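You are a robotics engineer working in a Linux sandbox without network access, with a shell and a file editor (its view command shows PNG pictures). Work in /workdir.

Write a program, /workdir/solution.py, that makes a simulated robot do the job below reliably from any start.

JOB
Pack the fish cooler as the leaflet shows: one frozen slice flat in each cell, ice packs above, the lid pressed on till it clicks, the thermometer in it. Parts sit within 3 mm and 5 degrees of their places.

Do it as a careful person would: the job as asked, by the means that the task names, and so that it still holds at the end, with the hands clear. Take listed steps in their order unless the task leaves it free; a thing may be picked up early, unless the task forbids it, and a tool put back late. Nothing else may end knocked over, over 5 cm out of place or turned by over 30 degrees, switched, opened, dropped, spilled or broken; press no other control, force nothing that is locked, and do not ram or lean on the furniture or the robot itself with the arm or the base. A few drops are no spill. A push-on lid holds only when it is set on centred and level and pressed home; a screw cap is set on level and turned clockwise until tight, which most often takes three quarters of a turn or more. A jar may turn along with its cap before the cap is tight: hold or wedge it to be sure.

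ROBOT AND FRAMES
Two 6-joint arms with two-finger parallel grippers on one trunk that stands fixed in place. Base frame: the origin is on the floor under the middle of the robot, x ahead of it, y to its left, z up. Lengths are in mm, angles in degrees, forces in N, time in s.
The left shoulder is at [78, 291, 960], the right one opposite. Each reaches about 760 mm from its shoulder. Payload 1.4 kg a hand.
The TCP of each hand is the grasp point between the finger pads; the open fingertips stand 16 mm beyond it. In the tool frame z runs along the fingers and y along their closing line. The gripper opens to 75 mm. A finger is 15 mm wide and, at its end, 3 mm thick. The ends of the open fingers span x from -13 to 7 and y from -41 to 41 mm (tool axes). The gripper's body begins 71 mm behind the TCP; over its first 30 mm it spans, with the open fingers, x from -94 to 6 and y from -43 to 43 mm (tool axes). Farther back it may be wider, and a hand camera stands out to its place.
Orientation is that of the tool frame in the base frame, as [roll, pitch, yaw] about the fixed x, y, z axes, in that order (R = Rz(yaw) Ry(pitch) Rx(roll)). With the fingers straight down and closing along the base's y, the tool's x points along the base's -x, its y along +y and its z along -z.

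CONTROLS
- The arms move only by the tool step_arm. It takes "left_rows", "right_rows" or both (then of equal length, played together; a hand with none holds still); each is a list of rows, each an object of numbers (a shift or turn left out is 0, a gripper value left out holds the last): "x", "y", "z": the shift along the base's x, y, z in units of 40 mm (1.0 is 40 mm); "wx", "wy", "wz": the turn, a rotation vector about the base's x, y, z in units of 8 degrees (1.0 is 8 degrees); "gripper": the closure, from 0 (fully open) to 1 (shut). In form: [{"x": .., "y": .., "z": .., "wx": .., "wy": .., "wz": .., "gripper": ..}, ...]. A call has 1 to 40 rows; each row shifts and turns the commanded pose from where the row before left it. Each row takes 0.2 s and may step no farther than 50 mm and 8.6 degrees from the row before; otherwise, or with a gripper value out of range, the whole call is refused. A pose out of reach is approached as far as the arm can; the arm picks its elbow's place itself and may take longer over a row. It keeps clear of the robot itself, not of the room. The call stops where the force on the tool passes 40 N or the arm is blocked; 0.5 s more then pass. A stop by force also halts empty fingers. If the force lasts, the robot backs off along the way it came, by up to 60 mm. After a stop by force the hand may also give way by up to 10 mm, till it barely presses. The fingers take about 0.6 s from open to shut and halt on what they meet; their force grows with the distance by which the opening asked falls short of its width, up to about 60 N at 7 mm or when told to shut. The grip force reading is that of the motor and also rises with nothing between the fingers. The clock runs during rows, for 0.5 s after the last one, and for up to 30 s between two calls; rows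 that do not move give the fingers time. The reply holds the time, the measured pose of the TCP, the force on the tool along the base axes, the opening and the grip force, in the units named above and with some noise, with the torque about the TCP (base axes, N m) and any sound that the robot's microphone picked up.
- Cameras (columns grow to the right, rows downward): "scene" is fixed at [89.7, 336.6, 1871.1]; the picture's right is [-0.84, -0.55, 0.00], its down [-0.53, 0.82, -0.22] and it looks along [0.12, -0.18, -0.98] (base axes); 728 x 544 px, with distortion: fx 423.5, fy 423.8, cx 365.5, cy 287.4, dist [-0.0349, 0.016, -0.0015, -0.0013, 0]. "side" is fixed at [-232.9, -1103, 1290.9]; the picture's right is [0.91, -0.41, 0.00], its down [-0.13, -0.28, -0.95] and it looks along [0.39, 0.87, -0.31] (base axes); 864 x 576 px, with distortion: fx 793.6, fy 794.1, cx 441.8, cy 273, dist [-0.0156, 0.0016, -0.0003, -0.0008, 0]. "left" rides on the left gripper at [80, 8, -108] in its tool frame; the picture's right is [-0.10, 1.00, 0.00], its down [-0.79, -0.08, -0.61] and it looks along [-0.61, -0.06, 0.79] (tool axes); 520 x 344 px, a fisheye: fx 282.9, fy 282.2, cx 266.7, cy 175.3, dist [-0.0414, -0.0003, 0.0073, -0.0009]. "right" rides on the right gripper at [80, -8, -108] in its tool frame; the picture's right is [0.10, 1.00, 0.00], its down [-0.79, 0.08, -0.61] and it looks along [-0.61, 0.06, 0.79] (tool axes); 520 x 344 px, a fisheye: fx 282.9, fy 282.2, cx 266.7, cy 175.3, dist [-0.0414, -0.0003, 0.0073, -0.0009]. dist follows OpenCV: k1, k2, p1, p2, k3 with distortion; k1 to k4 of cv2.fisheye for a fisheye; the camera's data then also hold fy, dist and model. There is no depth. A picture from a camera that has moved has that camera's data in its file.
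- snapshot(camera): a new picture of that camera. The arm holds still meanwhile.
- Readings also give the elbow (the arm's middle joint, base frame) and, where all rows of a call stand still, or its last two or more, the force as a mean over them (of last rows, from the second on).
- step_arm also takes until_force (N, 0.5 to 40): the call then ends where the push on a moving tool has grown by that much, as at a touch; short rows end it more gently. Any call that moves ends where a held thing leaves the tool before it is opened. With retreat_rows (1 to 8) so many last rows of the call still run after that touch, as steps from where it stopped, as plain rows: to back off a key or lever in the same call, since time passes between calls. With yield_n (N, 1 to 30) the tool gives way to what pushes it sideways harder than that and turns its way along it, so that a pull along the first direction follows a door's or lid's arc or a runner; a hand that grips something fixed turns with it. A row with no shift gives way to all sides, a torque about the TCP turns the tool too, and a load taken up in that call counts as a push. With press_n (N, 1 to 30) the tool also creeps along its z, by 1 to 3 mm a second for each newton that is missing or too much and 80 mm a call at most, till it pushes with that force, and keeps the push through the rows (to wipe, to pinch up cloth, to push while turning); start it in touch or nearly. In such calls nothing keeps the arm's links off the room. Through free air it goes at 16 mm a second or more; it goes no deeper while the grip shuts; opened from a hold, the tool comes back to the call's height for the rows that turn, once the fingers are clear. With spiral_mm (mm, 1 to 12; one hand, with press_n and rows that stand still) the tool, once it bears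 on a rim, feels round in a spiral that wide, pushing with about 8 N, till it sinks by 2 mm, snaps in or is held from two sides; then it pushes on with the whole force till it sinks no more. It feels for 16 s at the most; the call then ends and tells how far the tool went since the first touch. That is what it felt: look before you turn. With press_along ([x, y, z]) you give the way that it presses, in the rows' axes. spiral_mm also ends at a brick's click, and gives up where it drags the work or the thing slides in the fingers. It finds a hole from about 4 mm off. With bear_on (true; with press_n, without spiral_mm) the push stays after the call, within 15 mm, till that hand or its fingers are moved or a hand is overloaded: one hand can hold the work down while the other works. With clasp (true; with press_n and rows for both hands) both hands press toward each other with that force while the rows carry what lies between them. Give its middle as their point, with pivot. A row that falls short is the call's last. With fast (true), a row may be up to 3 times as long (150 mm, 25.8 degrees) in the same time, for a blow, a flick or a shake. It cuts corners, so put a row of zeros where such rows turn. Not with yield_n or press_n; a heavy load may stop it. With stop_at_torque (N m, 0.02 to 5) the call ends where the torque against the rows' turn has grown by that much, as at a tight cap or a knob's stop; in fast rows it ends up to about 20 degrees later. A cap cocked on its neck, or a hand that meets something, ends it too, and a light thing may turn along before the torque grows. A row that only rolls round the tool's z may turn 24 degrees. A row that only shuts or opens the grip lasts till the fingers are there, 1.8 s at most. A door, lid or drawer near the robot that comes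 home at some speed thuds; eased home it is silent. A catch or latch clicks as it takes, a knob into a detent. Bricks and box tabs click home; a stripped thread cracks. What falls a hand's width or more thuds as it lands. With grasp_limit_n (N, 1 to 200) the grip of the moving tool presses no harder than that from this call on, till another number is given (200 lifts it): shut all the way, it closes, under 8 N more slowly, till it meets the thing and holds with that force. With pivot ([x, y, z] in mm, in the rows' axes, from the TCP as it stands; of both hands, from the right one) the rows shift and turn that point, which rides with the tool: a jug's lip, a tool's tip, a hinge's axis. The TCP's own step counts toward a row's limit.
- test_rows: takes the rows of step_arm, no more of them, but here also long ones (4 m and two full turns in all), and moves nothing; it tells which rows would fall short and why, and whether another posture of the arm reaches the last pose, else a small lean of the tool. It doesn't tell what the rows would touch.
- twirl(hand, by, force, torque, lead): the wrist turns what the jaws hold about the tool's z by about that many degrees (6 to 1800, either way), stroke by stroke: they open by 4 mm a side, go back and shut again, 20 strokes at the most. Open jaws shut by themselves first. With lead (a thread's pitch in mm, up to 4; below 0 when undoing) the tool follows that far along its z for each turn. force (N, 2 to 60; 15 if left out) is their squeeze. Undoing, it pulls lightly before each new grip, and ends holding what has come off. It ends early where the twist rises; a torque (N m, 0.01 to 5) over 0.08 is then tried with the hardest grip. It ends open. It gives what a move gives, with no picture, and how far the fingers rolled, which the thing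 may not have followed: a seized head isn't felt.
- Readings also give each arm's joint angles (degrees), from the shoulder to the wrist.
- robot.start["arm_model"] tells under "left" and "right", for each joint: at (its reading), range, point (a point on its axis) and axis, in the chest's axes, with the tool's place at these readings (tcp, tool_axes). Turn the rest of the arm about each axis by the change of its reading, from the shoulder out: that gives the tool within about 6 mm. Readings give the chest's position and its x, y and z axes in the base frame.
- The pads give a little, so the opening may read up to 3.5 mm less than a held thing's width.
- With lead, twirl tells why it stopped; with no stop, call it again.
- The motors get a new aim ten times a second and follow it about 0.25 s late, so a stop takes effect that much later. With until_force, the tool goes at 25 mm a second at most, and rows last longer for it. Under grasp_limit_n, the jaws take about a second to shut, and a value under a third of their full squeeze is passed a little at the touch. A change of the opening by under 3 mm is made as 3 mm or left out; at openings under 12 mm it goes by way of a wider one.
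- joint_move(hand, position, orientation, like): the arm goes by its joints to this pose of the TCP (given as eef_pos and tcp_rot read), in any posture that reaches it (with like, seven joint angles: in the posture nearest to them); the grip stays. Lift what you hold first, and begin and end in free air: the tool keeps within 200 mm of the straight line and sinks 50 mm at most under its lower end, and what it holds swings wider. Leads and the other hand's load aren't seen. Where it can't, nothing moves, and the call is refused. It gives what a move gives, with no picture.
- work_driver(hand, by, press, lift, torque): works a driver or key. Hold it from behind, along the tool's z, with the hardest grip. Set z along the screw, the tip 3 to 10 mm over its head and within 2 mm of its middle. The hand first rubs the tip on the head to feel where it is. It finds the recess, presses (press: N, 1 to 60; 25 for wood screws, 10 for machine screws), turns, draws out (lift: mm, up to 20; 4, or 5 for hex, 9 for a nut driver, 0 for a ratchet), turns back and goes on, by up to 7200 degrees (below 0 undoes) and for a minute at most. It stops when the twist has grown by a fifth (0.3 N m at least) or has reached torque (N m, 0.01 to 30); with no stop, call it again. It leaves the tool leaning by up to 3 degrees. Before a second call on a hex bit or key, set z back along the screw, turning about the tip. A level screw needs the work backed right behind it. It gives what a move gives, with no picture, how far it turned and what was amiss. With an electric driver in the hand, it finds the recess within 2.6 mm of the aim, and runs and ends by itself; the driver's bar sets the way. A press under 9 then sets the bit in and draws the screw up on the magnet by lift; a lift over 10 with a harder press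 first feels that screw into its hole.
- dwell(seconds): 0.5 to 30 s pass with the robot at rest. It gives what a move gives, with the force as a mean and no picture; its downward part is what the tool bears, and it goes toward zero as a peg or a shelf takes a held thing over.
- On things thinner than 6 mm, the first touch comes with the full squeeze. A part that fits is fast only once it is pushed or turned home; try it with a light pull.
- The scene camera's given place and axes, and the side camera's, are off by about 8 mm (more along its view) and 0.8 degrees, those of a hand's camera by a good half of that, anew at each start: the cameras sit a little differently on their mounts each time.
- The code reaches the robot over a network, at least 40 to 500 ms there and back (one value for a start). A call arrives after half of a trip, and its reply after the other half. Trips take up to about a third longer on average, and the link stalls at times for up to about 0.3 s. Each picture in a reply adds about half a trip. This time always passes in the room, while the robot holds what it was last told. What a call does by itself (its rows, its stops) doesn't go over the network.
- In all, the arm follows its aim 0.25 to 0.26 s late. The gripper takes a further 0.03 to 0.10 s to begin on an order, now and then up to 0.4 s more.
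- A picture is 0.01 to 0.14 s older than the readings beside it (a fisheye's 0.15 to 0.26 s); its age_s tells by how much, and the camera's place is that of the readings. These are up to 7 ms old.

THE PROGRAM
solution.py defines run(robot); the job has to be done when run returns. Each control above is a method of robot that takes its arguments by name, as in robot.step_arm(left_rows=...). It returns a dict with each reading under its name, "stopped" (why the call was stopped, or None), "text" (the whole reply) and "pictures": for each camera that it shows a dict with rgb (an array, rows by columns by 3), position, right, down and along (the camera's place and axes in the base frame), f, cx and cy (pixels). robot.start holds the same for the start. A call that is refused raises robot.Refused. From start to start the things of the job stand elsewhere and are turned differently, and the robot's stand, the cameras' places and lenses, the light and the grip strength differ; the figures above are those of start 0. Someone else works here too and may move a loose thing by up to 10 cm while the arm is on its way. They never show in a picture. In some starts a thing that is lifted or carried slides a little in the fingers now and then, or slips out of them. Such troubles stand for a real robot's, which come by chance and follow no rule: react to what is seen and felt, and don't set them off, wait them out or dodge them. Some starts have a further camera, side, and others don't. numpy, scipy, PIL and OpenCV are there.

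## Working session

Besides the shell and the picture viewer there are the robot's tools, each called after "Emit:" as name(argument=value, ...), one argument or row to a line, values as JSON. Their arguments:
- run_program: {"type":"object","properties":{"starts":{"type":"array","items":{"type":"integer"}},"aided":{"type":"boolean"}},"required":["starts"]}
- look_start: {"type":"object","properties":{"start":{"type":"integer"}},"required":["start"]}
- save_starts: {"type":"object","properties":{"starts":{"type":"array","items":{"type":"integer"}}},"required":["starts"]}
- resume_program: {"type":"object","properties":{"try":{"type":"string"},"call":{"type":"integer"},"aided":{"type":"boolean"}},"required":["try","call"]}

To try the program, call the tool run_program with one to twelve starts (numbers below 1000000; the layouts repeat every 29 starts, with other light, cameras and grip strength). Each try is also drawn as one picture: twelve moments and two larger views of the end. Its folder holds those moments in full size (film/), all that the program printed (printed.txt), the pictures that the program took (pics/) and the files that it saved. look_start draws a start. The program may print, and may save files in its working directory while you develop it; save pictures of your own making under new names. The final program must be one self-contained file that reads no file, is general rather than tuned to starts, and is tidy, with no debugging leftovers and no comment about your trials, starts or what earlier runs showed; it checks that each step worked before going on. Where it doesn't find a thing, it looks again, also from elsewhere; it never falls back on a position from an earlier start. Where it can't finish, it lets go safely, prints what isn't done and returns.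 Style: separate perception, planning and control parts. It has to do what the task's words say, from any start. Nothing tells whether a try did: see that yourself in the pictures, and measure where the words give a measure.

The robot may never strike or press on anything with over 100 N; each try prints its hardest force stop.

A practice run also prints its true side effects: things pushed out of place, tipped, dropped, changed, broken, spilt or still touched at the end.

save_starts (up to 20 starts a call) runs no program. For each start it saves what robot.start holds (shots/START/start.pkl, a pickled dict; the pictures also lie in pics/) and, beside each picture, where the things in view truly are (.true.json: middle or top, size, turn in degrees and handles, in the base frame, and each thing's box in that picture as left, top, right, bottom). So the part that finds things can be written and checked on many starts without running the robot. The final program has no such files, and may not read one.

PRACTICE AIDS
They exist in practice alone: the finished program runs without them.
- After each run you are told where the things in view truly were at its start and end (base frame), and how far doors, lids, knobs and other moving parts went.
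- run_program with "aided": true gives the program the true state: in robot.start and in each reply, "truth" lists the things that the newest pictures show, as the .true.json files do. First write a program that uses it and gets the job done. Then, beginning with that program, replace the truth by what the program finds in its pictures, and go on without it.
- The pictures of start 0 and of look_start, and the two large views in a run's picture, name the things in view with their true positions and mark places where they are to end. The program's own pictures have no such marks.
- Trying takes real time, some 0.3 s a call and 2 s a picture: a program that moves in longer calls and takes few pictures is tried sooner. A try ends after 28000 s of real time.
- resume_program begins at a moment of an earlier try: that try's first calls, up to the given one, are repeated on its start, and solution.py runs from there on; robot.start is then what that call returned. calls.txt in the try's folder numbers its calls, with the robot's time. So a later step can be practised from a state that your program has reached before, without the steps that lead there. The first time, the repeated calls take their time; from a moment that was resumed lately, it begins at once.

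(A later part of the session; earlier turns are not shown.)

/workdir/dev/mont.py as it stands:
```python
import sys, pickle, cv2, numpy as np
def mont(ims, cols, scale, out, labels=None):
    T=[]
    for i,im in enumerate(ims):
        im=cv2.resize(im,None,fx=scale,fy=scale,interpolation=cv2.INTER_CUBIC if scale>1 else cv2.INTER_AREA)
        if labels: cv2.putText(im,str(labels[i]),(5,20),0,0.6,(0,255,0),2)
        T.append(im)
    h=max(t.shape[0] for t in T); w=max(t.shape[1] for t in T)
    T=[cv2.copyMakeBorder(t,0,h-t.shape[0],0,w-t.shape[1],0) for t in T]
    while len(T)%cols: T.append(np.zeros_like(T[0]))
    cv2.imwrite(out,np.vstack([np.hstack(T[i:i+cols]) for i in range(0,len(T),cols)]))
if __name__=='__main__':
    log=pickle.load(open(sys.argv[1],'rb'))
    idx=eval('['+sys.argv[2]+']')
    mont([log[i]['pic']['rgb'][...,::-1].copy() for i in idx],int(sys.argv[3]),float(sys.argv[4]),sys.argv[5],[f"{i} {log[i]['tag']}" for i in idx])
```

```bash
cd /workdir/dev; cat src/d_plan.py
```

```text
@dataclass(eq=False)
class Step:
    """A step of the leaflet: where parts of one kind belong in the base's frame, and how they are set there."""
    kind: Kind
    seats: list
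    stations: tuple     # heights over the seat at which the hand looks and corrects its aim
    drop: float         # height over the seat at which the part is let go; below zero it is borne down
    push: float         # how far past the seat the soft arm is sent to press the part home
    spread: float       # how far the fingers open to let go


FLOOR, LEDGE, RIM = 12.0, 36.0, 62.0
BAYS = (-76.7, 0.0, 76.7)
STEPS = (Step(LONG, [shift(z=FLOOR)], (56, 32), -1.5, 25, 11),
         Step(CROSS, [level(x, 0, FLOOR, 90) for x in (-38.5, 38.5)], (55,), -1.5, 25, 11),
         Step(SLICE, [level(x, y, FLOOR, 90) for x in BAYS for y in (-37.6, 37.6)], (55,), 2.5, 0, 4.5),
         Step(ICE, [level(x, 0, LEDGE, 90) for x in BAYS], (32,), 0, 0, 5),
         Step(LID, [shift(z=60)], (12,), 1, 0, 15),
         Step(THERMOMETER, [level(0, 0, 59.3, 37)], (24,), -1.5, 30, 7))
TRAVEL_HEIGHT = 885.0


def evasion(kind, pose, back):
    """How far ahead a carried part has to go to keep off the trunk, and off the leaflet that leans at the back."""
    x, _, z = apply(pose, kind.corners()).T
    return max(PLATFORM_EDGE[0] + 25 - x.min(), min(0.0, (back + .55 * (z - TABLE) - x).min()))


def tucked(kind, end, past, height):
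    """A part over its seat with one end dipped; that end's foot is so high, and so far past its place."""
    half = kind.size[0] / 2
    return shift(end * (half + past), 0, height) @ turn("y", 7 * end) @ shift(-end * half)


@dataclass(eq=False)
class Grasp:
    """A way to hold a part: the tool's pose in the part's frame, and what the fingers meet there."""
    tool: np.ndarray
    tilt: float
    width: float
    opening: float
    force: float
    cost: float
    fits_cooler: bool


def tool_at(x, y, tip_height, yaw, tilt):
    """The tool pose with the fingertips at a point; tilted fingers point away from the camera's side."""
    return level(x, y, tip_height, yaw) @ turn("y", -tilt) @ DOWN @ shift(-1.5, 0, -16)


def grasp_family(tips, yaws, tilts, best_tilt, width, opening, force, cost=0.0, fits_cooler=True):
    return [Grasp(turn("z", flip) @ tool_at(*tips, yaw, tilt), tilt, width, opening, force,
                  cost + abs(tilt - best_tilt) / 8, fits_cooler) for flip in (0, 180) for yaw in yaws for tilt in tilts]


GRASPS = {
    BASE: grasp_family((0, 81, 47), (0, 180), (0, 15), 0, 12, 34, 45)
    + grasp_family((120, 0, 47), (90, -90), (0, 15), 0, 12, 34, 45),
    LONG: grasp_family((-56, 0, 9), (0,), (0, 8, 16), 0, 3, 22, 35),
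    CROSS: grasp_family((-18, 0, 27), (0,), (0, 8, 16, 24), 4, 3, 22, 35),
    SLICE: grasp_family((0, 0, 11), (0,), (-8, 0, 4, 10, 15, 20, 24, 28), 12, 50, 66, 20)
    + grasp_family((0, 0, 7), (0,), (-16, 36), 12, 50, 66, 20, 2, False)
    + grasp_family((0, 0, 7), (90,), (-24, -16, -8, 0, 12, 24), 12, 62, 75, 20, 5, False),
    ICE: grasp_family((-3, 0, 7.5), (0,), (0, 8, 15, 22, 30, 38), 16, 56, 72, 30)
    + grasp_family((-30, 0, 5), (0,), (30, 38, 46), 16, 56, 72, 50, 3, False),
    LID: grasp_family((56.3, 0, 21.5), (90, -90), (0, 8, 15, 22, 30, 36), 10, 56, 72, 45),
    THERMOMETER: [grasp for askew in (-60, -30, 0, 30, 60, 90) for grasp in
                  grasp_family((0, 0, 19), (askew - 37,), (-8, 0, 8, 16, 24), 6, 35, 52, 25, abs(askew) / 30)],
}


def suits_seat(kind, grasp, seat):
    """Whether the fingers' slanted backs and fronts keep off the cooler's rim at that seat."""
    backs_to_wall = kind is SLICE and (seat @ grasp.tool)[1, 0] * seat[1, 3] < 0
    return grasp.fits_cooler and (grasp.tilt >= 10 or not backs_to_wall)


def strain(model, tool):
    """A cost for working at this pose and above it; infinite where the arm cannot."""
    leeway, clearance = model.room(tool)
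    for rise in (35, TRAVEL_HEIGHT - tool[2, 3]) if leeway > 2 else ():
        leeway, clearance = np.minimum((leeway, clearance), np.add(model.room(shift(z=rise) @ tool), 2))
    if leeway <= 2 or clearance < -9:
        return math.inf
    return max(0.0, 14 - leeway) / 4 + max(0.0, 14 - clearance) * .1 + max(0.0, 4 - clearance) * .7


def finger_room(part, grasp, others):
    """Whether the open fingers come down beside the part without meeting a neighbour."""
    tips = part.pose @ grasp.tool @ shift(z=16)
    sweep = Kind("fingers", (24, grasp.opening + 12, 0), [])
    return not any(overlap(sweep, levelled(tips), other.kind, other.pose) for other in others if other is not part)


@dataclass
class Move:
    """One hand takes one part to a goal: in the base's frame if it is a seat's, else on the table."""
    cost: float
    hand: str
    part: Part
    grasp: Grasp
    goal: np.ndarray
    seat: int = None


def picks_for(models, part, others):
    """Cost, hand and grasp of each way to take a part, the easiest first."""
    picks = [(grasp.cost + 2 * model.setbacks[grasp] + strain(model, part.pose @ grasp.tool), hand, grasp)
             for grasp in GRASPS[part.kind] for hand, model in models.items()]
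    return sorted(((cost + (0 if finger_room(part, grasp, others) else 6), hand, grasp)
                   for cost, hand, grasp in picks if cost < math.inf), key=lambda pick: pick[0])


def placings_for(models, kind, base, seats):
    """Cost, goal and seat of each way to set a part in the cooler, by hand and grasp."""
    placings = {}
    for index, seat in seats.items():
        for goal in (seat, seat @ turn("z", 180)):
            for grasp in GRASPS[kind]:
                for hand, model in models.items():
                    cost = strain(model, base @ goal @ grasp.tool) if suits_seat(kind, grasp, goal) else math.inf
                    if cost < math.inf:
                        placings.setdefault((hand, grasp), []).append((cost, goal, index))
    return placings


def direct_moves(models, part, others, placings, base):
    return [Move(cost + more + abs(yaw_of(inverse(part.pose) @ base @ goal)) / 90, hand, part, grasp, goal, seat)
            for cost, hand, grasp in picks_for(models, part, others)
            for more, goal, seat in placings.get((hand, grasp), ())]


def free_places(part, others, ground):
    """Level poses for a part within the ground's outline, with room for the fingers on both sides."""
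    roomy = Kind("room", (part.kind.size[0] + 8, part.kind.size[1] + 40, 0), [])
    for x in np.arange(ground[:, 0].min() + 20, ground[:, 0].max(), 16):
        for y in np.arange(ground[:, 1].min() + 20, ground[:, 1].max(), 16):
            for yaw in range(0, 180, 20):
                pose = level(x, y, TRAY, yaw)
                inside = all(cv2.pointPolygonTest(ground, (float(a), float(b)), True) > -4
                             for a, b, _ in apply(pose, part.kind.corners()[:4]))
                if inside and not any(overlap(roomy, pose, other.kind, other.pose) for other in others
                                      if other is not part):
                    yield pose


def relay_move(models, part, others, placings, ground):
    """The best move of a part to a place on its tray from which a hand can take it to a seat."""
    best, least = None, math.inf
    picks = picks_for(models, part, others)
    for pose in sorted(free_places(part, others, ground), key=lambda pose: apart(pose, part.pose)) if picks else ():
        if picks[0][0] + apart(pose, part.pose) / 200 > least:
            break
        onward = min(grasp.cost + strain(models[hand], pose @ grasp.tool) + min(way[0] for way in ways)
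                     for (hand, grasp), ways in placings.items())
        for cost, hand, grasp in picks:
            for goal in (pose, pose @ turn("z", 180)):
                total = cost + onward + apart(goal, part.pose) / 200 + abs(yaw_of(inverse(part.pose) @ goal)) / 120
                if total < least:
                    total += strain(models[hand], goal @ grasp.tool)
                    if total < least:
                        best, least = Move(total, hand, part, grasp, goal), total
    return best


def next_move(models, choice, others, base, seats, ground):
    """The best move of one of some parts to a seat, hard seats first; failing that, a relay on the way there."""
    placings = placings_for(models, choice[0].kind, base, seats) if choice else {}
    moves = [move for part in choice for move in direct_moves(models, part, others, placings, base)]
    if moves:
        served = {move.seat: {other.part for other in moves if other.seat == move.seat} for move in moves}
        return min(moves, key=lambda move: move.cost + 2 * len(served[move.seat]))
    for part in sorted(choice, key=lambda part: -part.pose[1, 3]):
        move = relay_move(models, part, others, placings, ground) if placings and part.kind in (SLICE, ICE) else None
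        if move is not None:
            return move
    return None


def base_cost(model, base):
    """How hard the hardest seat is for that arm to serve, with the cooler standing there."""
    worst = 0.0
    for step in STEPS:
        for seat in step.seats:
            ways = placings_for({model.hand: model}, step.kind, base, {0: seat})
            worst = max(worst, min((grasp.cost + way[0] for (_, grasp), goals in ways.items() for way in goals),
                                   default=math.inf))
    return worst


def cooler_move(model, base, others):
    """The shortest slide of the cooler to where the arm serves its seats with ease; None if it stands well."""
    best, least = None, base_cost(model, base.pose)
    for distance in range(20, 141, 20):
        goal = shift(-distance if base.pose[0, 3] > 420 else distance) @ base.pose
        if least <= 2.6 or any(overlap(BASE, goal, other.kind, other.pose, -3) for other in others):
            break
        grips = [(grasp.cost + strain(model, base.pose @ grasp.tool) + strain(model, goal @ grasp.tool)
                  + abs((goal @ grasp.tool)[1, 3] - goal[1, 3]) / 20, grasp) for grasp in GRASPS[BASE]]
        cost, grasp = min(grips, key=lambda grip: grip[0])
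        there = base_cost(model, goal)
        if cost < math.inf and there < least - .3:
            best, least = Move(cost, model.hand, base, grasp, goal), there
    return best
```

```bash
cd /workdir/dev; sed -n 1,360p src/e_ctrl.py
```

```text
# ======================================================================================================
# Control
# ======================================================================================================

SNUG = 0.5      # the share of the allowed misfit beyond which a slice or an ice pack is corrected
STILL = {"x": 0.0}


class Setback(Exception):
    """A step went wrong in a way that another attempt may mend."""


class Link:
    """The robot, the newest readings that it gave, and the number of clicks that it has heard."""

    def __init__(self, robot):
        self.robot, self.reply, self.clicks = robot, robot.start, 0

    def step(self, hand, rows, **options):
        """Plays rows for one hand; returns why they were cut short, if they were."""
        self.reply = self.robot.step_arm(**{hand + "_rows": rows}, **options)
        self._listen(self.reply)
        return self.reply["stopped"] or ("out of reach" if "out of reach" in self.reply["text"] else None)

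    def snapshot(self, camera):
        reply = self.robot.snapshot(camera=camera)
        self._listen(reply)
        return reply["pictures"][camera]

    def _listen(self, reply):
        self.clicks += bool(re.search(r"heard:.*(click|snap)", reply.get("text", "")))


@dataclass
class Load:
    """A held part: its pose in the tool frame, how it was taken and where from."""
    kind: Kind
    pose: np.ndarray
    grasp: Grasp
    origin: np.ndarray


@dataclass
class Sitter:
    """A part on its seat: its pose in the seat's frame, the hand and grasp that set it there, and its checks.

    The lead is how far past the seat it is slid, to make up for what earlier slides fell short by.
    """
    offset: np.ndarray
    hand: str
    tool: np.ndarray
    checked: bool = False
    slides: int = 0
    lead: tuple = (0.0, 0.0)

    def wants_sliding(self, kind):
        allowed = SNUG + .04 * self.slides + .1 * (kind is ICE)
        return kind in (SLICE, ICE) and self.slides < 8 and allowed < misfit(kind, self.offset) < math.inf


class Arm:
    """One arm, moved by where its hand truly is. Its soft joints are followed up by the readings."""

    def __init__(self, link, hand):
        self.link, self.hand = link, hand
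        self.command = self.reading()
        self.bias = np.zeros(6)
        self.picture = link.reply["pictures"][hand]
        self.model = ArmModel(hand, inverse(self.command) @ stated_pose(self.picture))
        self.load, self.back = None, math.inf

    def reading(self):
        rotation = Rotation.from_euler("xyz", self.link.reply[self.hand + "_tcp_rot"], degrees=True)
        return frame(rotation.as_matrix(), self.link.reply[self.hand + "_eef_pos"])

    def pose(self):
        return self.model.true_pose(self.reading())

    def opening(self):
        return self.link.reply[self.hand + "_grip_width"]

    def holds(self):
        return self.load is not None and self.opening() > .4 * self.load.grasp.width

    def lag(self):
        """How much higher the hand stays than it would in free air: a measure of what bears it up."""
        return self.reading()[2, 3] + self.bias[2] - self.command[2, 3]

    def error(self, target):
        return gap(self.reading(), self.model.reading_for(target))

    def aim(self, goal):
        """The tool pose that puts the held part at a goal."""
        return goal @ inverse(self.load.pose)

    # ---- Moving

    def _play(self, commands, stride):
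        rows = []
        for command in commands:
            step = gap(self.command, command)
            count = max(1, math.ceil(norm(step[:3]) / stride), math.ceil(norm(step[3:]) / 8))
            row = step / count / (40, 40, 40, 8, 8, 8)
            rows += [dict(zip(("x", "y", "z", "wx", "wy", "wz"), map(float, row)))] * count
            self.command = command
        rows.append(STILL)
        for first in range(0, len(rows), 40):
            reason = self.link.step(self.hand, rows[first:first + 40])
            if reason:
                self._halt(reason)
        self._check_load()

    def _halt(self, reason):
        self.command = self.reading() if "now the measured" in reason else moved(self.reading(), self.bias)
        if "left the tool" in reason:
            self.link.step(self.hand, [STILL] * 4)
        raise Setback(f"the {self.hand} hand was stopped ({reason})")

    def _check_load(self):
        if self.load is not None and not self.holds():
            raise Setback(f"the {self.load.kind.name} has slipped out of the fingers")

    def _way(self, targets):
        """Readings along straight lines through true poses, turning the way that suits the wrist."""
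        readings, way = [self.reading()] + [self.model.reading_for(target) for target in targets], []
        for start, end in zip(readings, readings[1:]):
            first, last = joints_for(self.hand, start), joints_for(self.hand, end)
            line = end[:3, 3] - start[:3, 3]
            count = max(1, math.ceil(norm(line) / 34), math.ceil(abs(last - first)[[0, 4, 5]].max() / 7))
            way += [frame(forward(self.hand, first + share * (last - first))[:3, :3], start[:3, 3] + share * line)
                    for share in np.arange(1, count) / count] + [end]
        return way

    def _follow(self, way, stride):
        self._play([moved(pose, self.bias) for pose in way], stride)
        behind = gap(self.reading(), self.command) - self.bias
        if norm(behind[:3]) > 30:
            self._halt("far off its course")
        self.bias += .25 * np.clip(behind, -8, 8)

    def move(self, *targets, stride=36):
        """Goes straight through true poses in free air."""
        self._follow(self._way(targets), stride)

    def travel(self, target):
        """Goes to a pose by way of the travelling height, and round the trunk."""
        here = self.pose()
        stops = [shift(z=max(0.0, TRAVEL_HEIGHT - pose[2, 3])) @ pose for pose in (here, target)]
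        if apart(here, target) < 90 and norm(gap(here, target)[3:]) < 25 and here[2, 3] > TRAVEL_HEIGHT - 30:
            stops = []
        *way, end = self._way(stops + [target])
        self._follow([nearest_allowed(self.hand, shift(self._evasion(self.model.true_pose(pose))) @ pose)
                      for pose in way] + [end], 36)

    def _evasion(self, pose):
        return 0.0 if self.load is None else evasion(self.load.kind, pose @ self.load.pose, self.back)

    def rise(self, height, stride=12):
        """Goes straight up from where the hand is, giving up any push."""
        self.move(shift(z=height) @ self.pose(), stride=stride)

    def nudge(self, step, stride=10):
        self._play([moved(self.command, step)], stride)

    def settle(self, target, within=0.7, tries=7):
        """Makes up for the joints' friction and sag until the hand is at the target."""
        for _ in range(tries):
            error = self.error(target)
            if norm(error[:2]) < within and abs(error[2]) < 2 * within and norm(error[3:]) < .6 * within:
                return
            self.nudge(.85 * error)
        if norm(self.error(target)[:3]) > 6:
            raise Setback(f"the {self.hand} hand does not get to its place")

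    def lower(self, target, stride=6.0):
        """Comes down to the target in short, corrected steps; returns how far above it the hand was held up."""
        free, steer = None, np.zeros(2)
        for _ in range(30):
            error, height = self.error(target), self.reading()[2, 3]
            if error[2] > -.6:
                break
            drop = min(stride, max(.3 - error[2], 1.5))
            aside = np.clip(steer + .7 * error[:2], -7, 7) - steer
            steer += aside
            self.nudge(np.r_[aside, -drop, .7 * error[3:]])
            free = self.lag() if free is None or height - self.reading()[2, 3] > .6 * drop else free
            if self.lag() > free + 9:
                break
        return -self.error(target)[2]

    def press(self, depth):
        """Presses down by sending the soft arm that far past what it rests on, or until a click."""
        clicks = self.link.clicks
        for _ in range(int(depth / 8) + 3):
            if self.lag() > depth or self.link.clicks > clicks:
                break
            self.nudge(np.r_[0, 0, -8, 0, 0, 0], 8)

    def ease(self):
        """Gives up a downward push, in shrinking steps so that the hand does not spring up."""
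        for _ in range(4):
            if self.lag() > 7:
                self.nudge(np.r_[0, 0, .65 * (self.lag() - 2), 0, 0, 0], 6)

    def drag(self, change):
        """Sets the fingertips lightly on what lies just below them, moves it in its plane, and eases off."""
        slack = gap(self.reading(), self.command)
        for _ in range(10):
            if gap(self.reading(), self.command)[2] > slack[2] - 5:
                self.nudge(np.r_[0, 0, -2, 0, 0, 0])
        target = change @ self.pose()
        for _ in range(24):
            error = self.error(target)
            there = norm(error[:2]) < .5
            if there and abs(error[5]) < .7:
                break
            stride = np.clip(norm(error[:2]), 0 if there else 1.2, 3)
            self.nudge(np.r_[stride * unit(error[:2]), 0, 0, 0, .8 * error[5]])
        self._play([moved(self.reading(), slack)], 15)

    def grip(self, opening, force=None):
        options = {} if force is None else {"grasp_limit_n": force}
        if force is not None or abs(opening - self.opening()) > 1.5:
            self.link.step(self.hand, [{"gripper": float(np.clip(1 - opening / 75, 0, 1))}], **options)
        if force is not None or self.opening() < min(opening, 75) - 1.5:
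            self.link.step(self.hand, [STILL] * 3)

    def let_go(self, spread):
        self.load = None
        self.ease()
        self.grip(self.opening() + spread)
        self.move(shift(z=12) @ self.pose(), shift(z=55) @ self.pose(), stride=12)

    # ---- Looking

    def _view(self, pose):
        view = View(self.picture, pose)
        view.cover_hand(self.model.mount(), self.opening())
        return view

    def look(self, at_load=True):
        """A view from the hand. What it holds is measured in it, and then ruled out of it."""
        self.picture = self.link.snapshot(self.hand)
        tool = self.model.true_pose(stated_pose(self.picture) @ inverse(self.model.stated_mount))
        view = self._view(tool @ self.model.mount())
        if self.load is not None and at_load:
            pose = held_pose(view, self.load.kind, tool, tool @ self.load.pose)
            if pose is None:
                raise Setback(f"the {self.load.kind.name} is not seen in the fingers")
            self.load.pose = inverse(tool) @ pose
        self._cover_load(view)
        view.cover_trunk()
        return view

    def _cover_load(self, view):
        if self.load is not None:
            view.cover(apply(inverse(self.model.mount()) @ self.load.pose, self.load.kind.corners(1)))

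    def _has_room(self, pose):
        leeway, clearance = self.model.room(pose)
        hangs_low = self.load is not None and apply(pose @ self.load.pose, self.load.kind.corners())[:, 2].min() < 830
        return leeway > 2 and clearance > 4 and not hangs_low and self._evasion(pose) == 0

    def viewpoint(self, tool, part, lowest, also=None):
        """A pose, turned like the tool, that shows as much of a part (and of another) as can be, and that share."""
        view = self._view(np.eye(4))
        self._cover_load(view)
        points, more = part.marks(), (also or part).marks()
        best, best_merit = (None, 0.0), -math.inf
        for depth in range(70, 211, 20):
            for ahead in range(-60, 61, 20):
                for aside in range(-160, 161, 40):
                    pose = frame(tool[:3, :3], points.mean(0) - tool[:3, :3] @ (ahead, aside, depth))
                    view.pose = pose @ self.model.mount()
                    shown = view.share_shown(points)
                    merit = .7 * shown + .3 * view.share_shown(more) - norm(pose[:3, 3] - tool[:3, 3]) / 700
                    if merit > best_merit and pose[2, 3] >= lowest and self._has_room(pose):
                        best, best_merit = (pose, shown), merit
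        return best

    def look_at(self, part, tool=None, lowest=TRAVEL_HEIGHT - 10, also=None):
        """Goes to where a part shows well, with the hand turned like the tool or as suits the arm, and looks."""
        x, y = part.pose[:2, 3]
        bearing = math.degrees(math.atan2(y - 300 * SIDES[self.hand], x - 60))
        tools = [tool_at(x, y, 860, bearing + roll, tilt) for roll in (0, -30, 30) for tilt in (10, 30, -10, 45)]
        best, most = None, 0.0
        for turned in tools if tool is None else [tool] + tools:
            pose, shown = self.viewpoint(turned, part, lowest, also)
            best, most = (pose, shown) if shown > most + .1 else (best, most)
            if most > (.4 if self.load else .6):
                break
        if best is None:
            raise Setback(f"the {self.hand} hand finds no place to look at the {part.kind.name} from")
        self.travel(best)
        return self.look()


class Packer:
    """Takes the leaflet's steps one by one, and keeps track of where everything is."""
    PARKS = ((190, 500, 990), (210, 170, 990))

    def __init__(self, robot):
        self.link = Link(robot)
        self.arms = {hand: Arm(self.link, hand) for hand in SIDES}
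        self.models = {hand: arm.model for hand, arm in self.arms.items()}
        self.base, self.parts, self.ground = None, [], None
        self.sitting = {step.kind.name: {} for step in STEPS}
        self.lost_at, self.clicks_before = None, 0

    # ---- Getting to know the table and the arms

    def park(self, hand, index=0):
        x, y, z = self.PARKS[index]
        target = level(x, y * SIDES[hand], z, 0) @ turn("y", -10) @ DOWN
        if apart(self.arms[hand].pose(), target) > 30:
            self.arms[hand].travel(target)

    def use(self, hand):
        """One arm, with the other out of its way."""
        self.park("left" if hand == "right" else "right")
        return self.arms[hand]

    def overhead_views(self):
        views = []
        for index in (1, 0):
            for hand in SIDES:
                self.park(hand, index)
            views.append(View(self.link.snapshot("scene")))
        return views

    def find_parts(self):
        parts = survey([View(self.link.robot.start["pictures"]["scene"])] + self.overhead_views())
        self.base = next((part for part in parts if part.kind is BASE), None)
        self.parts = [part for part in parts if part is not self.base]
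        corners = [apply(part.pose, part.kind.corners()[:4])[:, :2] for part in parts if part.kind in (SLICE, ICE)]
        if self.base is None or len(corners) < 4:
            raise Setback("the cooler and its contents are not seen")
        self.ground = cv2.convexHull(np.vstack(corners).astype(np.float32))[:, 0]
        for arm in self.arms.values():
            arm.back = self.base.pose[0, 3] + 125

    def calibrate(self, hand):
        """Learns how the arm and its camera deviate, from pictures of the parts in many postures."""
        arm = self.use(hand)
        landmarks = [self.base] + [part for part in self.parts if part.kind in (LID, ICE, SLICE)]
        calibration = Calibration(ArmModel(hand, arm.model.stated_mount), landmarks)
        arm.model = self.models[hand] = calibration.model
        for target, tool in calibration_tour(hand, landmarks):
            pose, _ = arm.viewpoint(tool, target, 865)
            if pose is not None:
                arm.travel(pose)
                arm.look()
                calibration.add(arm.picture, arm.opening(), target)
        if calibration.pictures < 4:
            raise Setback(f"the {hand} hand does not see the parts where the fixed camera does")
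        for index, part in enumerate(landmarks):
            part.pose = calibration.landmark(index)

    def prepare(self):
        self.find_parts()
```

```bash
cd /workdir/dev; sed -n 360,710p src/e_ctrl.py
```

```text
        self.find_parts()
        for hand in ("right", "left"):
            self.calibrate(hand)
        for part in self.parts:
            if part.kind is THERMOMETER:
                self.sight(self.arms["left"].look_at(part), part)
        return True

    # ---- Finding things

    def packed(self):
        return [Part(step.kind, self.base.pose @ step.seats[index] @ sitter.offset)
                for step in STEPS for index, sitter in self.sitting[step.kind.name].items()]

    def sight(self, view, part, least_seen=.3):
        """Updates a part's pose from a picture, also if it has been moved; tells whether it is there."""
        others = [other for other in self.parts + self.packed() if other is not part and other.kind is part.kind]
        pose = locate(view, part, others, least_seen)
        if pose is not None:
            part.pose = pose
        return pose is not None

    def forget(self, part):
        """Drops what is known of a part, so that it is looked for anew, first around its last place."""
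        self.parts = [other for other in self.parts if other is not part]
        self.lost_at = part.pose

    def sight_cooler(self, arm, tool=None):
        view = arm.look_at(self.base, tool)
        if not self.sight(view, self.base, .2):
            found = survey(self.overhead_views(), kinds=[self.base.kind]) if arm.load is None else []
            if found:
                self.base.pose = aligned(found[0].pose, self.base.pose)
            raise Setback("the cooler is not where it was")
        return view

    def look_for(self, kind, wanted):
        """Looks for parts until that many are known: where one was lost, from overhead, then all over the table."""
        def known():
            return [part for part in self.parts + self.packed() if part.kind is kind]

        def look_round(place):
            arm = self.use("left" if place[1, 3] > 20 else "right")
            arm.grip(75)
            view = arm.look_at(Part(BASE, levelled(place, TABLE - 40)))
            for pose in scour(view, kind, place, self.parts + [self.base]):
                if len(known()) < wanted and not any(same_spot(kind, pose, other.pose) for other in known()):
                    self.parts.append(Part(kind, pose))

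        if self.lost_at is not None and len(known()) < wanted:
            look_round(self.lost_at)
        self.lost_at = None
        if len(known()) < wanted:
            self.parts += survey(self.overhead_views(), self.parts + self.packed(), [kind])
        for y in range(620, -400, -200):
            for x in (300, 500):
                if len(known()) < wanted:
                    look_round(shift(x, y))

    # ---- Picking and placing

    def take_hold(self, arm, part, grasp):
        """Closes the fingers on a part; returns its pose in the tool frame."""
        kind, expected = part.kind, part.pose
        arm.grip(grasp.opening)
        view = arm.look_at(part, part.pose @ grasp.tool, part.pose[2, 3] + kind.size[2] + 60)
        if not self.sight(view, part):
            self.forget(part)
            raise Setback(f"the {kind.name} is not where it was")
        change = gap(expected, part.pose)
        if norm(change[:2]) > 25 or abs(change[5]) > 25 or strain(arm.model, part.pose @ grasp.tool) == math.inf:
            raise Setback(f"the {kind.name} does not lie as expected")
        clearance = kind.size[2] - (grasp.tool @ shift(z=16))[2, 3] + 10
        arm.move(shift(z=clearance) @ part.pose @ grasp.tool)
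        arm.settle(shift(z=clearance) @ part.pose @ grasp.tool, 1.5)
        view = arm.look()
        if view.share_shown(part.marks()) > .3 and not sharpen(view, part):
            raise Setback(f"the {kind.name} is not under the hand")
        target = part.pose @ grasp.tool
        arm.settle(shift(z=clearance - 4) @ target, 1.0)
        if arm.lower(target) > 3:
            raise Setback(f"the fingers do not come down beside the {kind.name}")
        arm.settle(target, .8, 3)
        arm.grip(0, grasp.force)
        if not max(grasp.width - 4.5, 1) < arm.opening() < grasp.width + 3:
            closed = arm.opening()
            arm.grip(grasp.opening)
            self.forget(part)
            raise Setback(f"the fingers closed to {closed} mm on the {kind.name}")
        slip = gap(target, arm.pose())[:3]
        slip -= target[:3, 1] * (slip @ target[:3, 1])
        return inverse(shift(*slip) @ target) @ part.pose

    def pick(self, arm, part, grasp):
        arm.load = Load(part.kind, self.take_hold(arm, part, grasp), grasp, part.pose)
        self.parts.remove(part)
        grasped_at = arm.pose()[2, 3]
        arm.rise(50, 8)
        if arm.pose()[2, 3] < grasped_at + 22:
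            raise Setback(f"the {part.kind.name} does not come free")

    def place(self, arm, step, goal):
        """Sets the held part on a seat, correcting the aim by sight on the way down."""
        def target(height):
            return arm.aim(shift(z=height) @ self.base.pose @ goal)

        self.sight_cooler(arm, target(0))
        if strain(arm.model, target(0)) == math.inf:
            raise Setback(f"the {step.kind.name}'s place is out of reach")
        self.clicks_before = self.link.clicks
        arm.travel(target(step.stations[0] + 8))
        for height in step.stations:
            if arm.lower(target(height + 2), 12) > 4:
                raise Setback(f"the {step.kind.name} is held up above its place")
            arm.settle(target(height + 2), 1.0)
            view = arm.look(at_load=height == step.stations[0])
            if step.kind is not LID and not sharpen(view, self.base):
                raise Setback("the cooler is not under the hand")
            arm.settle(target(height))
        if step.kind is ICE:
            self.tuck_in(arm, self.base.pose @ goal)
        if step.kind is THERMOMETER:
            self.find_hole(arm, goal, view.pose[:3, 3])
        if not step.push and arm.lower(target(step.drop + 3), 8) < 3:
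            arm.settle(target(step.drop + 2), tries=4)
        arm.lower(target(step.drop), 4)
        if step.push:
            arm.press(step.push)
        if -arm.error(target(max(step.drop, 0)))[2] > (5.5 if step.push else 3.5):
            raise Setback(f"the {step.kind.name} does not go down into its place")

    def find_hole(self, arm, goal, eye):
        """Lowers the thermometer into the lid. Where its tip meets the lid instead, that tells how far along
        the line of sight the hole truly is; failing that, it is tried round about."""
        def target(height):
            return arm.aim(shift(*around, height) @ self.base.pose @ goal)

        sight = apply(self.base.pose @ goal, (0, 0, STEM)) - eye
        ahead = unit(sight[:2])
        aside = np.array([-ahead[1], ahead[0]])
        for attempt, around in enumerate(2.5 * np.array([0 * ahead, 0 * ahead, ahead, -ahead, aside, -aside])):
            arm.settle(target(STEM + 6))
            above = arm.lower(target(6), 4) + 6
            if above < 8:
                return
            if attempt == 0:
                self.base.pose = shift(*sight * (above + .5 - STEM) / sight[2]) @ self.base.pose
            arm.nudge(np.r_[0, 0, arm.lag() + 8, 0, 0, 0])
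        raise Setback("the thermometer does not find its hole")

    @staticmethod
    def tuck_in(arm, seat):
        """Dips one end of a pack that barely fits into the cooler, and lets it down along that wall."""
        def target(end, past, height):
            return arm.aim(seat @ tucked(arm.load.kind, end, past, height))

        end = min((1, -1), key=lambda end: strain(arm.model, target(end, 0, 3)) + 2 * target(end, 0, 3)[2, 2])
        arm.move(target(end, -5, 32), stride=8)
        arm.settle(target(end, -5, 32), 1.5)
        for past, height in ((-5, 19), (2, 3)):
            arm.settle(target(end, past, 32 if past < 0 else 19), 1.0, 3)
            if arm.lower(target(end, past, height), 7) > 4:
                raise Setback(f"the {arm.load.kind.name} catches on the rim")

    def put_down(self, arm, goal):
        """Sets the held part down outside the cooler."""
        arm.travel(arm.aim(shift(z=35) @ goal))
        try:
            arm.look()
        except Setback:
            self.lost_at = goal
        arm.settle(arm.aim(shift(z=20) @ goal), 1.0)
        arm.lower(arm.aim(shift(z=-4) @ goal), 6)
        self.parts.append(Part(arm.load.kind, goal))
        arm.let_go(12)

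    def slide_cooler(self):
        """Slides the cooler by its wall to where all of it is within easy reach."""
        move = cooler_move(self.models["left"], self.base, self.parts) if self.base.kind is BASE else None
        if move is not None:
            arm = self.use("left")
            held = inverse(self.take_hold(arm, self.base, move.grasp))
            arm.move(shift(*gap(self.base.pose, move.goal)[:2]) @ self.base.pose @ held, stride=5)
            self.base.pose = levelled(arm.pose() @ inverse(held), self.base.pose[2, 3])
            arm.let_go(16)
            self.sight_cooler(arm)
        return True

    def carry(self, step):
        """Takes one part of this step to a free seat, or on its way there."""
        kind, sitting = step.kind, self.sitting[step.kind.name]
        self.look_for(kind, kind.count)
        choice = [part for part in self.parts if part.kind is kind]
        choice = [part for part in choice if part.meets(self.base)] or choice
        seats = {index: seat for index, seat in enumerate(step.seats) if index not in sitting}
        move = next_move(self.models, choice, self.parts, self.base.pose, seats, self.ground)
        if move is None:
            self.slide_cooler()
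            raise Setback(f"there is no {kind.name} within reach")
        try:
            self.perform(step, move)
        except Setback:
            self.models[move.hand].setbacks[move.grasp] += 1
            raise

    def perform(self, step, move):
        arm = self.use(move.hand)
        self.pick(arm, move.part, move.grasp)
        if move.seat is None:
            self.put_down(arm, move.goal)
            return
        for tries_left in range(0 if step.kind in DIVIDERS else 3, -1, -1):
            try:
                self.place(arm, step, move.goal)
                break
            except Setback as setback:
                if not tries_left or not arm.holds():
                    raise
                print(f"Setback: {setback}.")
        self.sitting[step.kind.name][move.seat] = Sitter(np.eye(4), move.hand, move.goal @ move.grasp.tool)
        arm.let_go(step.spread)

    def tidy(self):
        """Frees and raises the hands after a setback."""
        for arm in self.arms.values():
            if arm.holds():
                self.put_down(arm, arm.load.origin)
            elif arm.load is not None:
                self.lost_at, arm.load = arm.pose(), None
            if arm.pose()[2, 3] < TRAVEL_HEIGHT - 80:
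                arm.rise(TRAVEL_HEIGHT - 20 - arm.pose()[2, 3])

    # ---- Checking and correcting

    def examine(self, step, index):
        """Measures how a part sits on its seat, and once more from higher up if that leaves a doubt."""
        sitter, seat, offsets = self.sitting[step.kind.name][index], step.seats[index], []
        arm = self.use(sitter.hand)
        arm.grip(75)
        for lowest in (TRAVEL_HEIGHT - 20, TRAVEL_HEIGHT + 20):
            view = arm.look_at(Part(step.kind, self.base.pose @ seat), self.base.pose @ sitter.tool, lowest, self.base)
            if not self.sight(view, self.base, .2):
                self.sight_cooler(arm)
                continue
            offset = seat_offset(view, step.kind, self.base, seat, sitter.offset)
            offsets += [] if offset is None else [offset]
            if offsets and misfit(step.kind, offsets[-1]) < SNUG:
                break
        if offsets:
            sitter.offset, sitter.checked = min(offsets, key=lambda offset: misfit(step.kind, offset)), True
        else:
            self.lost_at = self.base.pose @ seat
            del self.sitting[step.kind.name][index]

    def slide(self, step, index):
        """Corrects a flat part that lies a little off its seat, with the fingertips on its top."""
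        arm, sitter = self.use("left"), self.sitting[step.kind.name][index]
        goal = self.base.pose @ step.seats[index]
        touches = [tool_at(0, 0, step.kind.size[2], yaw, tilt) for yaw in (0, 180) for tilt in (0, 10, 20, 30)]
        touch = min(touches, key=lambda touch: strain(arm.model, goal @ touch) + 3 * touch[2, 2])
        if sitter.slides:
            sitter.lead = np.clip(sitter.lead - .6 * sitter.offset[:2, 3] * (step.kind is SLICE, 1), -3, 3)
        sitter.checked, sitter.slides = False, sitter.slides + 1
        arm.grip(26)
        arm.travel(shift(z=45) @ goal @ sitter.offset @ touch)
        sharpen(arm.look(), self.base)
        goal = self.base.pose @ step.seats[index]
        start = goal @ levelled(sitter.offset, 0)
        arm.settle(shift(z=40) @ start @ touch, 1.5)
        arm.lower(shift(z=5) @ start @ touch, 8)
        arm.drag(shift(*.3 * unit(gap(start, goal)[:2])) @ goal @ shift(*sitter.lead) @ inverse(start))
        arm.nudge(np.r_[0, 0, 8, 0, 0, 0], 4)
        arm.rise(45)

    def close(self, step):
        """Presses on the middle of the lid until it clicks; if it will not, it has to be set on anew."""
        arm, sitting = self.use("left"), self.sitting[LID.name]
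        lid = Part(LID, self.base.pose @ step.seats[0])
        touches = [tool_at(0, 0, LID_TOP, yaw, tilt) for yaw in (0, 90, 180, 270) for tilt in (0, 10, 20)]
        touch = min(touches, key=lambda touch: strain(arm.model, lid.pose @ touch) + 20 * touch[2, 2])
        arm.grip(30)
        if not self.sight(arm.look_at(lid, lid.pose @ touch), lid):
            self.lost_at = lid.pose
            sitting.clear()
            return
        arm.move(shift(z=30) @ lid.pose @ touch)
        arm.settle(shift(z=25) @ lid.pose @ touch, 1.5)
        arm.lower(shift(z=-2) @ lid.pose @ touch, 9)
        arm.press(60 if self.link.clicks == self.clicks_before else 40)
        arm.ease()
        arm.rise(45)
        if self.link.clicks == self.clicks_before:
            self.parts.append(lid)
            sitting.clear()
            raise Setback("the lid does not click")
        sitting[0].checked = True
        self.base = Part(CLOSED, levelled(lid.pose, self.base.pose[2, 3]))

    def advance(self, step):
        """Does the next thing that this step needs; tells whether it is complete."""
        sitting = self.sitting[step.kind.name]
        for index in [index for index in sitting if not sitting[index].checked]:
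            self.close(step) if step.kind is LID else self.examine(step, index)
        for index, sitter in list(sitting.items()):
            if sitter.wants_sliding(step.kind):
                self.slide(step, index)
                return False
            if misfit(step.kind, sitter.offset) > 1:
                self.parts.append(Part(step.kind, self.base.pose @ step.seats[index] @ sitting.pop(index).offset))
        if len(sitting) == len(step.seats):
            return True
        self.carry(step)
        return False

    def persist(self, attempt, tries):
        """Repeats an attempt until it reports success, mending setbacks in between."""
        for _ in range(tries):
            try:
                self.tidy()
                if attempt():
                    return True
            except Setback as setback:
                print(f"Setback: {setback}.")
        return False

    def withdraw(self):
        """Lets go of whatever is held and takes the hands clear."""
        def park_both():
            for hand in SIDES:
                self.park(hand)
            return True
        self.persist(park_both, 4)

    def pack(self, steps=STEPS):
        """Does the job as far as it can; returns the steps that are not done."""
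        left = list(steps)
        if self.persist(self.prepare, 3):
            self.persist(self.slide_cooler, 3)
            while left and self.persist(lambda: self.advance(left[0]), 6 * len(left[0].seats) + 8):
                left.pop(0)
        self.withdraw()
        return left


def run(robot):
    left = Packer(robot).pack()
    print("Not done: " + ", ".join(step.kind.name for step in left) + "." if left else "The cooler is packed.")
```

```bash
cd /workdir/dev; ls runs | tail -20; cat z5.py; cat reg_div.py | head -60; grep -n "PIC\|MOVE" runs/024_start21/log.txt | sed -n 18,34p | cut -c1-200
```

```text
from reg_div import *
def tr(d,kind,near):
    T=[np.array(t['centre']) for t in d['truth'] or [] if kind.name in t['name']]
    return min(T,key=lambda t:norm(t-near)) if T else None
for run in sorted(glob.glob('../runs/02[45]_start*')):
    out=[]; off=None
    L=open(run+'/log.txt').readlines()
    for i,l in enumerate(L):
        m=re.search(r'PIC (\d+) left (take_hold|place)',l)
        if not m: continue
        d=pickle.load(open(f'{run}/raw/{int(m[1]):03d}.pkl','rb')); 
        if m[2]=='take_hold':
            for k in L[i+1:i+3]:
                q=re.search(r'refit (\w+) divider \S+ \S+ \((\S+) (\S+) (\S+) y',k)
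                if q:
                    kind=LONG if q[1]=='long' else CROSS; c=np.array(q.groups()[1:],float)+(0,0,kind.size[2]/2); t=tr(d,kind,c); off=t-c; s=f'\n  {q[1]} pick off {off}'
            continue
        if d['load'] and 'divider' in d['load'][0]:
            v,tool=mkview(d); P=tool@d['load'][1]; c=apply(P,(0,0,kind.size[2]/2)); t=tr(d,kind,c+off)
            tb=[np.array(t['centre']) for t in d['truth'] if 'base' in t['name']]
            if t is not None: out.append(s+f' H{m[1]} {(t-c-off)@P[:3,:3]}'+(f'b{(tb[0]-d["base"][:3,3]-(0,0,31)-off)@P[:3,:3]}' if s=='' and tb else '')); s=''
    print(run[8:],''.join(out))
"""replays the divider fits of logged runs: python3 reg_div.py [-v]"""
import sys,glob,re,pickle,os
from multiprocessing import Pool
from main import *
import main
np.set_printoptions(precision=1,suppress=True,linewidth=220)
def mkview(d):
    m=d['model']; pic=d['pic']; tool=m.true_pose(stated_pose(pic)@inverse(m.stated_mount))
    v=View(pic,tool@m.mount()); v.cover_hand(m.mount(),d['reply'][m.hand+'_grip_width']); return v,tool
def job(run):
    out=[]; part=None; first=True; res=[]
    for l in open(run+'/log.txt'):
        m=re.search(r'MOVE (\w+) divider .*?\((\S+) (\S+) (\S+) y(\S+) ',l)
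        if m: kind=LONG if m[1]=='long' else CROSS; part=Part(kind,level(*map(float,m.groups()[1:]))); first=True; out.append('\n  '+m[1]); continue
        if 'MOVE' in l: part=None
        m=re.search(r'PIC (\d+) left (take_hold|place|examine)',l)
        if not m or part is None: continue
        d=pickle.load(open(f'{run}/raw/{int(m[1]):03d}.pkl','rb')); v,tool=mkview(d)
        if m[2]=='take_hold':
            v.cover_trunk(); old=part.pose
            if first: p=refit(v,part.kind,part.pose,(4,4,1.5,.35,.35,2),8,least_seen=.3)
            else: p=part.pose if sharpen(v,part) else None
            if p is None: out.append(f'#{m[1]} NONE'); res.append(('none',))
            else:
                e=untwist(inverse(old)@p)[[0,1,2,5]]; part.pose=p; out.append(f'#{m[1]} {e}')
                if not first: res.append(('second',e))
            first=False
        elif m[2]=='place' and d['load'] and 'divider' in d['load'][0]:
            g=tool@d['load'][1]; p=held_pose(v,part.kind,tool,g)
            if p is None: out.append(f'H{m[1]} NONE'); res.append(('hnone',))
            else: e=untwist(inverse(g)@p)[[0,1,2,5]]; out.append(f'H{m[1]} {e[[0,1,3]]}'); res.append(('held',e))
    return run[8:]+' '.join(out),res
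if __name__=='__main__':
    runs=[r for r in sorted(glob.glob('../runs/0*_start*')) if r[8:11] in('017','018','019') or r[8:11]>='024']
    runs=[r for r in runs if os.path.exists(r+'/raw/030.pkl') and r[8:] not in('019_start13','019_start2','019_start9','019_start6')]
    R=[]
    with Pool(2) as p:
        for o,res in p.imap(job,runs):
            R+=res
            if '-v' in sys.argv or 'NONE' in o or any(len(r)>1 and abs(r[1][0])>2.5 for r in res): print(o)
    for k in('none','hnone'): print(k,sum(r[0]==k for r in R))
    for k in('second','held'):
        E=np.array([r[1] for r in R if r[0]==k]); print(k,len(E),'median',np.median(E,0).round(2).tolist(),'mad',(1.48*np.median(abs(E-np.median(E,0)),0)).round(2).tolist(),'max',abs(E).max(0))ls: cannot access 'runs': No such file or directory
grep: runs/024_start21/log.txt: No such file or directory
```

```bash
cd /workdir/dev; cat hook.py; cat ov2.py; cat /tmp/sol_dev.py
```

```text
"""Development wrapper: logs calls, fits and overlays; the program itself is main.py."""
import sys, pickle, time, traceback, os, functools, shutil
import main
from main import *
np.set_printoptions(precision=1,suppress=True,linewidth=220)
LOG=None; ST=dict(n=-1,calls=0,view=None,truth=None,img=None,t=0,tag='',depth=0); MOT=[]
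class Abort(BaseException): pass
def log(*a): print(f"[{ST['calls']}/{ST['t']:.0f}s]",*a,file=LOG,flush=True)
def p4(T): return '(%.1f %.1f %.1f y%.1f l%.1f)'%(*T[:3,3],yaw_of(T),lean_of(T))
def truths(kind):
    out=[]
    for t in ST['truth'] or []:
        if kind.name in t['name']:
            out.append(level(t['centre'][0],t['centre'][1],t['centre'][2]-kind.size[2]/2,t['yaw']+(90 if kind in(SLICE,ICE) else 0)))
    return out
def flush():
    if ST['img'] is not None:
        cv2.putText(ST['img'],f"{ST['n']} {ST['tag']}",(5,22),0,.7,(0,255,0),2); cv2.imwrite(f"o/{ST['n']:03d}.jpg",ST['img'])
def wrap(owner,name,after=None,before=None):
    f=getattr(owner,name)
    @functools.wraps(f)
    def g(*a,**k):
        if before: before(*a,**k)
        r=f(*a,**k)
        if after: after(r,*a,**k)
        return r
    setattr(owner,name,g)
def install():
    global LOG
    LOG=open('log.txt','w'); os.makedirs('o',exist_ok=True); os.makedirs('raw',exist_ok=True); shutil.copy(main.__file__,'main_copy.py')
    def snapshot(self,camera):
        flush(); r=self.robot.snapshot(camera=camera); ST['calls']+=1; ST['n']+=1; ST['truth']=r.get('truth'); p=r['pictures'][camera]
        ST['img']=cv2.resize(p['rgb'][...,::-1].copy(),None,fx=1.5,fy=1.5,interpolation=cv2.INTER_CUBIC); ST['rgb']=p['rgb']
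        ST['tag']=[f.name for f in traceback.extract_stack() if f.filename.endswith(('main.py','solution.py')) and f.name not in('look','g','look_at','sight_cooler')][-1]
        arm=ST['packer'].arms.get(camera)
        pickle.dump(dict(pic=p,truth=ST['truth'],model=arm and arm.model,load=arm and arm.load and (arm.load.kind.name,arm.load.pose),base=ST['packer'].base and ST['packer'].base.pose,reply={k:v for k,v in self.reply.items() if k not in('pictures','truth','arm_model')}),open(f"raw/{ST['n']:03d}.pkl",'wb'))
        log('PIC',ST['n'],camera,ST['tag']); return p
    Link.snapshot=snapshot
    def stepped(r,self,hand,rows,**k):
        ST['calls']+=1; q=self.reply; ST['t']=q['time_s']; arm=ST['packer'].arms[hand]
        MOT.append(dict(hand=hand,cmd=arm.command.copy(),read=arm.reading(),true=arm.pose(),F=q[hand+'_force'],M=q[hand+'_ft_torque'],n=len(rows),call=ST['calls'],w=q[hand+'_grip_width'],who=[f.name for f in traceback.extract_stack() if f.name not in('g','nudge','_play','stepped')][-1]))
        extra=[l for l in q['text'].split('\n') if not l.startswith(('left','right','time_s','chest'))]
        extra=[l for l in extra if any(w in l.lower() for w in('sound','click','thud','stop','heard','short','reach'))]
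        if r or extra: log('   !!',r,extra)
    wrap(Link,'step',stepped)
    def a_nudge(r,self,*a,**k):
        if 'press' in [f.name for f in traceback.extract_stack()]: log('      p',p4(self.pose()),'lag %.1f'%self.lag(),self.link.reply[self.hand+'_force'])
    wrap(Arm,'nudge',a_nudge)
    f0=main.fit
    def fit(view,shapes,poses_for,*a,**k):
        r=f0(view,shapes,poses_for,*a,**k); ST['fit']=r
        if ST['img'] is not None and view.rgb.shape[:2]==ST['rgb'].shape[:2] and view.fisheye and np.array_equal(view.rgb[::40,::40],ST['rgb'][::40,::40]) and r.matched.sum()>.5*r.in_view.sum():
            for sh,T in zip(shapes,poses_for(r.values)):
                for ol in sh:
                    u=view.project(apply(T,ol.seen_from(inverse(T)[:3,3])[0]))
                    for x,c in zip(u,view.is_clear(u)):
                        if c: cv2.circle(ST['img'],tuple(np.round(((x+.5)*1.5-.5)*16).astype(int)),12,(0,255,0),-1,cv2.LINE_AA,4)
        return r
    main.fit=fit
    def fs():
        r=ST['fit']; return f"m{r.matched[0]:.0f}/{r.in_view[0]:.0f}/{r.total[0]:.0f} s{r.surprise:.1f}"
    def a_refit(r,view,kind,guess,*a,**k):
        log('   refit',kind.name,fs(),'NONE' if r is None else p4(r)+' d'+str(untwist(inverse(guess)@r)))
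    wrap(main,'refit',a_refit)
    wrap(main,'held_pose',lambda r,view,kind,tool,guess: log('   load',fs(),'NONE' if r is None else untwist(inverse(guess)@r)))
    def a_seat(r,view,kind,base,seat,guess):
        tb,tp=truths(BASE),truths(kind); o=''
        if tb and tp:
            S=aligned(tb[0],base.pose)@seat; t=min(tp,key=lambda t:apart(t,S)); o='truth '+str(untwist(inverse(S)@aligned(t,S))[[0,1,2,5]])
        log('  SEAT',kind.name,seat[:2,3],None if r is None else untwist(r),o)
    wrap(main,'seat_offset',a_seat)
    wrap(Calibration,'add',lambda r,self,*a: log('   cal',r,f"{ST['fit'].matched.sum():.0f}/{ST['fit'].in_view.sum():.0f} s{ST['fit'].surprise:.1f}"))
    wrap(Packer,'calibrate',lambda r,self,h: log('CAL',h,self.models[h].values*np.r_[[1]*6,[10]*3,[1]*9]))
    wrap(Packer,'find_parts',lambda r,self: log('PARTS',' '.join(p.kind.name[:3]+str(np.r_[p.pose[:2,3],yaw_of(p.pose)].round().astype(int)) for p in [self.base]+self.parts)))
    mv=lambda m,*a,**k: log('MOVE',None if m is None else f'{m.part.kind.name} {m.hand} tilt {m.grasp.tilt} cost {m.cost:.1f} {p4(m.part.pose)} -> {p4(m.goal)} seat {m.seat}')
    wrap(main,'next_move',mv); wrap(main,'cooler_move',mv)
    def b_calls(*a,**k): ST['c0']=ST['calls']
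    wrap(Arm,'drag',lambda r,self,c: log('   drag',ST['calls']-ST['c0'],'want',gap(ST['p0'],c@ST['p0'])[[0,1,5]],'got',gap(ST['p0'],self.pose())[[0,1,2,5]]),lambda self,c: ST.update(c0=ST['calls'],p0=self.pose()))
    for nm in ('settle','lower'):
        wrap(Arm,nm,lambda r,self,t,*a,nm=nm,**k: log('  ',nm,ST['calls']-ST['c0'],self.error(t),'lag %.1f'%self.lag(),self.link.reply[self.hand+'_force'] if nm!='settle' else ''),b_calls)
    wrap(Arm,'grip',lambda r,self,o,f=None: log('   grip %.0f'%o,'->',self.opening(),self.link.reply[self.hand+'_finger_force']))
    wrap(Arm,'press',lambda r,self,d: log('   PRESS',d,'clicks',self.link.clicks,p4(ST['p0']),'->',p4(self.pose())),lambda self,d: ST.update(p0=self.pose()))
    def a_ends(r,*a):
        if abs(r)>.5: log('   ends',r)
    wrap(main,'ends_offset',a_ends)
    wrap(Packer,'slide',before=lambda self,st,i: log('SLIDE',st.kind.name,i))
    def init(self,*a):
        Exception.__init__(self,*a); log('SETBACK',*a); ST['sb']=ST.get('sb',0)+1
        if ST['sb']>ST.get('max_sb',8): raise Abort()
    Setback.__init__=init
    def save(self,*a,**k):
        link=self.link; robot,reply=link.robot,link.reply; link.robot=None
        pickle.dump(self,open(f"state_{ST['calls']}.pkl",'wb')); link.robot=robot; log('STATE',ST['calls'],a[0].kind.name if a else '')
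    for nm in ('advance','slide_cooler'):
        if hasattr(Packer,nm): wrap(Packer,nm,before=save)
def load(state):
    P=pickle.load(open(state,'rb')); byname={k.name:k for k in KINDS+(CLOSED,)}
    for p in P.parts+[P.base]: p.kind=byname[p.kind.name]
    return P
def go(robot,job,state=None):
    install(); t0=time.process_time()
    if state:
        P=load(state); P.link.robot=robot; ST['calls']=int(state.split('_')[-1][:-4])
    else: P=Packer(robot)
    ST['packer']=P
    try: job(P)
    except Abort: print('ABORTED after too many setbacks')
    except Exception: log(traceback.format_exc()); print(traceback.format_exc()[-400:])
    flush(); pickle.dump(MOT,open('mot.pkl','wb')); log('END cpu %.0f'%(time.process_time()-t0))
import sys,cv2,glob
from mont import mont
ims=[]
for a in sys.argv[3:]:
    r,idx=a.split(':'); run=sorted(glob.glob('/workdir/runs/'+r))[-1]
    ims+=[cv2.imread(f'{run}/o/{i:03d}.jpg') for i in eval('['+idx+']')]
mont(ims,int(sys.argv[1]),float(sys.argv[2]),'/workdir/v/a.png')
import sys; sys.path.insert(0,'/workdir/dev')
import hook
from main import *
def run(robot):
    hook.ST['max_sb']=7
    hook.go(robot,lambda P:print('LEFT',[s.kind.name for s in P.pack()]))
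```

```bash
cd /workdir/dev; grep -n "PIC" ../runs/024_start21/log.txt | sed -n 18,34p | cut -c1-200; grep -n "PIC" ../runs/024_start42/log.txt | sed -n 18,34p | cut -c1-200; python3 ov2.py 2 1 024_start21:23 024_start42:23 024_start31:23 024_start38:23
```

```text
36:[39/117s] PIC 17 left prepare
41:[42/127s] PIC 18 left take_hold
44:[45/130s] PIC 19 left take_hold
51:[57/149s] PIC 20 left slide_cooler
56:[60/156s] PIC 21 left take_hold
59:[62/158s] PIC 22 left take_hold
65:[73/176s] PIC 23 left place
70:[78/182s] PIC 24 left place
76:[86/192s] PIC 25 left place
85:[111/223s] PIC 26 left examine
93:[114/230s] PIC 27 left take_hold
97:[117/233s] PIC 28 left take_hold
103:[127/251s] PIC 29 left place
108:[131/255s] PIC 30 left place
121:[157/288s] PIC 31 left examine
127:[160/297s] PIC 32 left take_hold
130:[162/299s] PIC 33 left take_hold
35:[39/108s] PIC 17 left calibrate
37:[41/113s] PIC 18 left calibrate
39:[43/118s] PIC 19 left calibrate
42:[45/122s] PIC 20 left prepare
50:[48/128s] PIC 21 left take_hold
54:[50/130s] PIC 22 left take_hold
60:[62/154s] PIC 23 left place
65:[65/158s] PIC 24 left place
71:[77/171s] PIC 25 left place
80:[106/205s] PIC 26 left examine
87:[110/218s] PIC 27 left take_hold
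91:[115/223s] PIC 28 left take_hold
97:[126/240s] PIC 29 left place
102:[129/244s] PIC 30 left place
113:[162/283s] PIC 31 left examine
119:[165/291s] PIC 32 left take_hold
123:[167/292s] PIC 33 left take_hold
```

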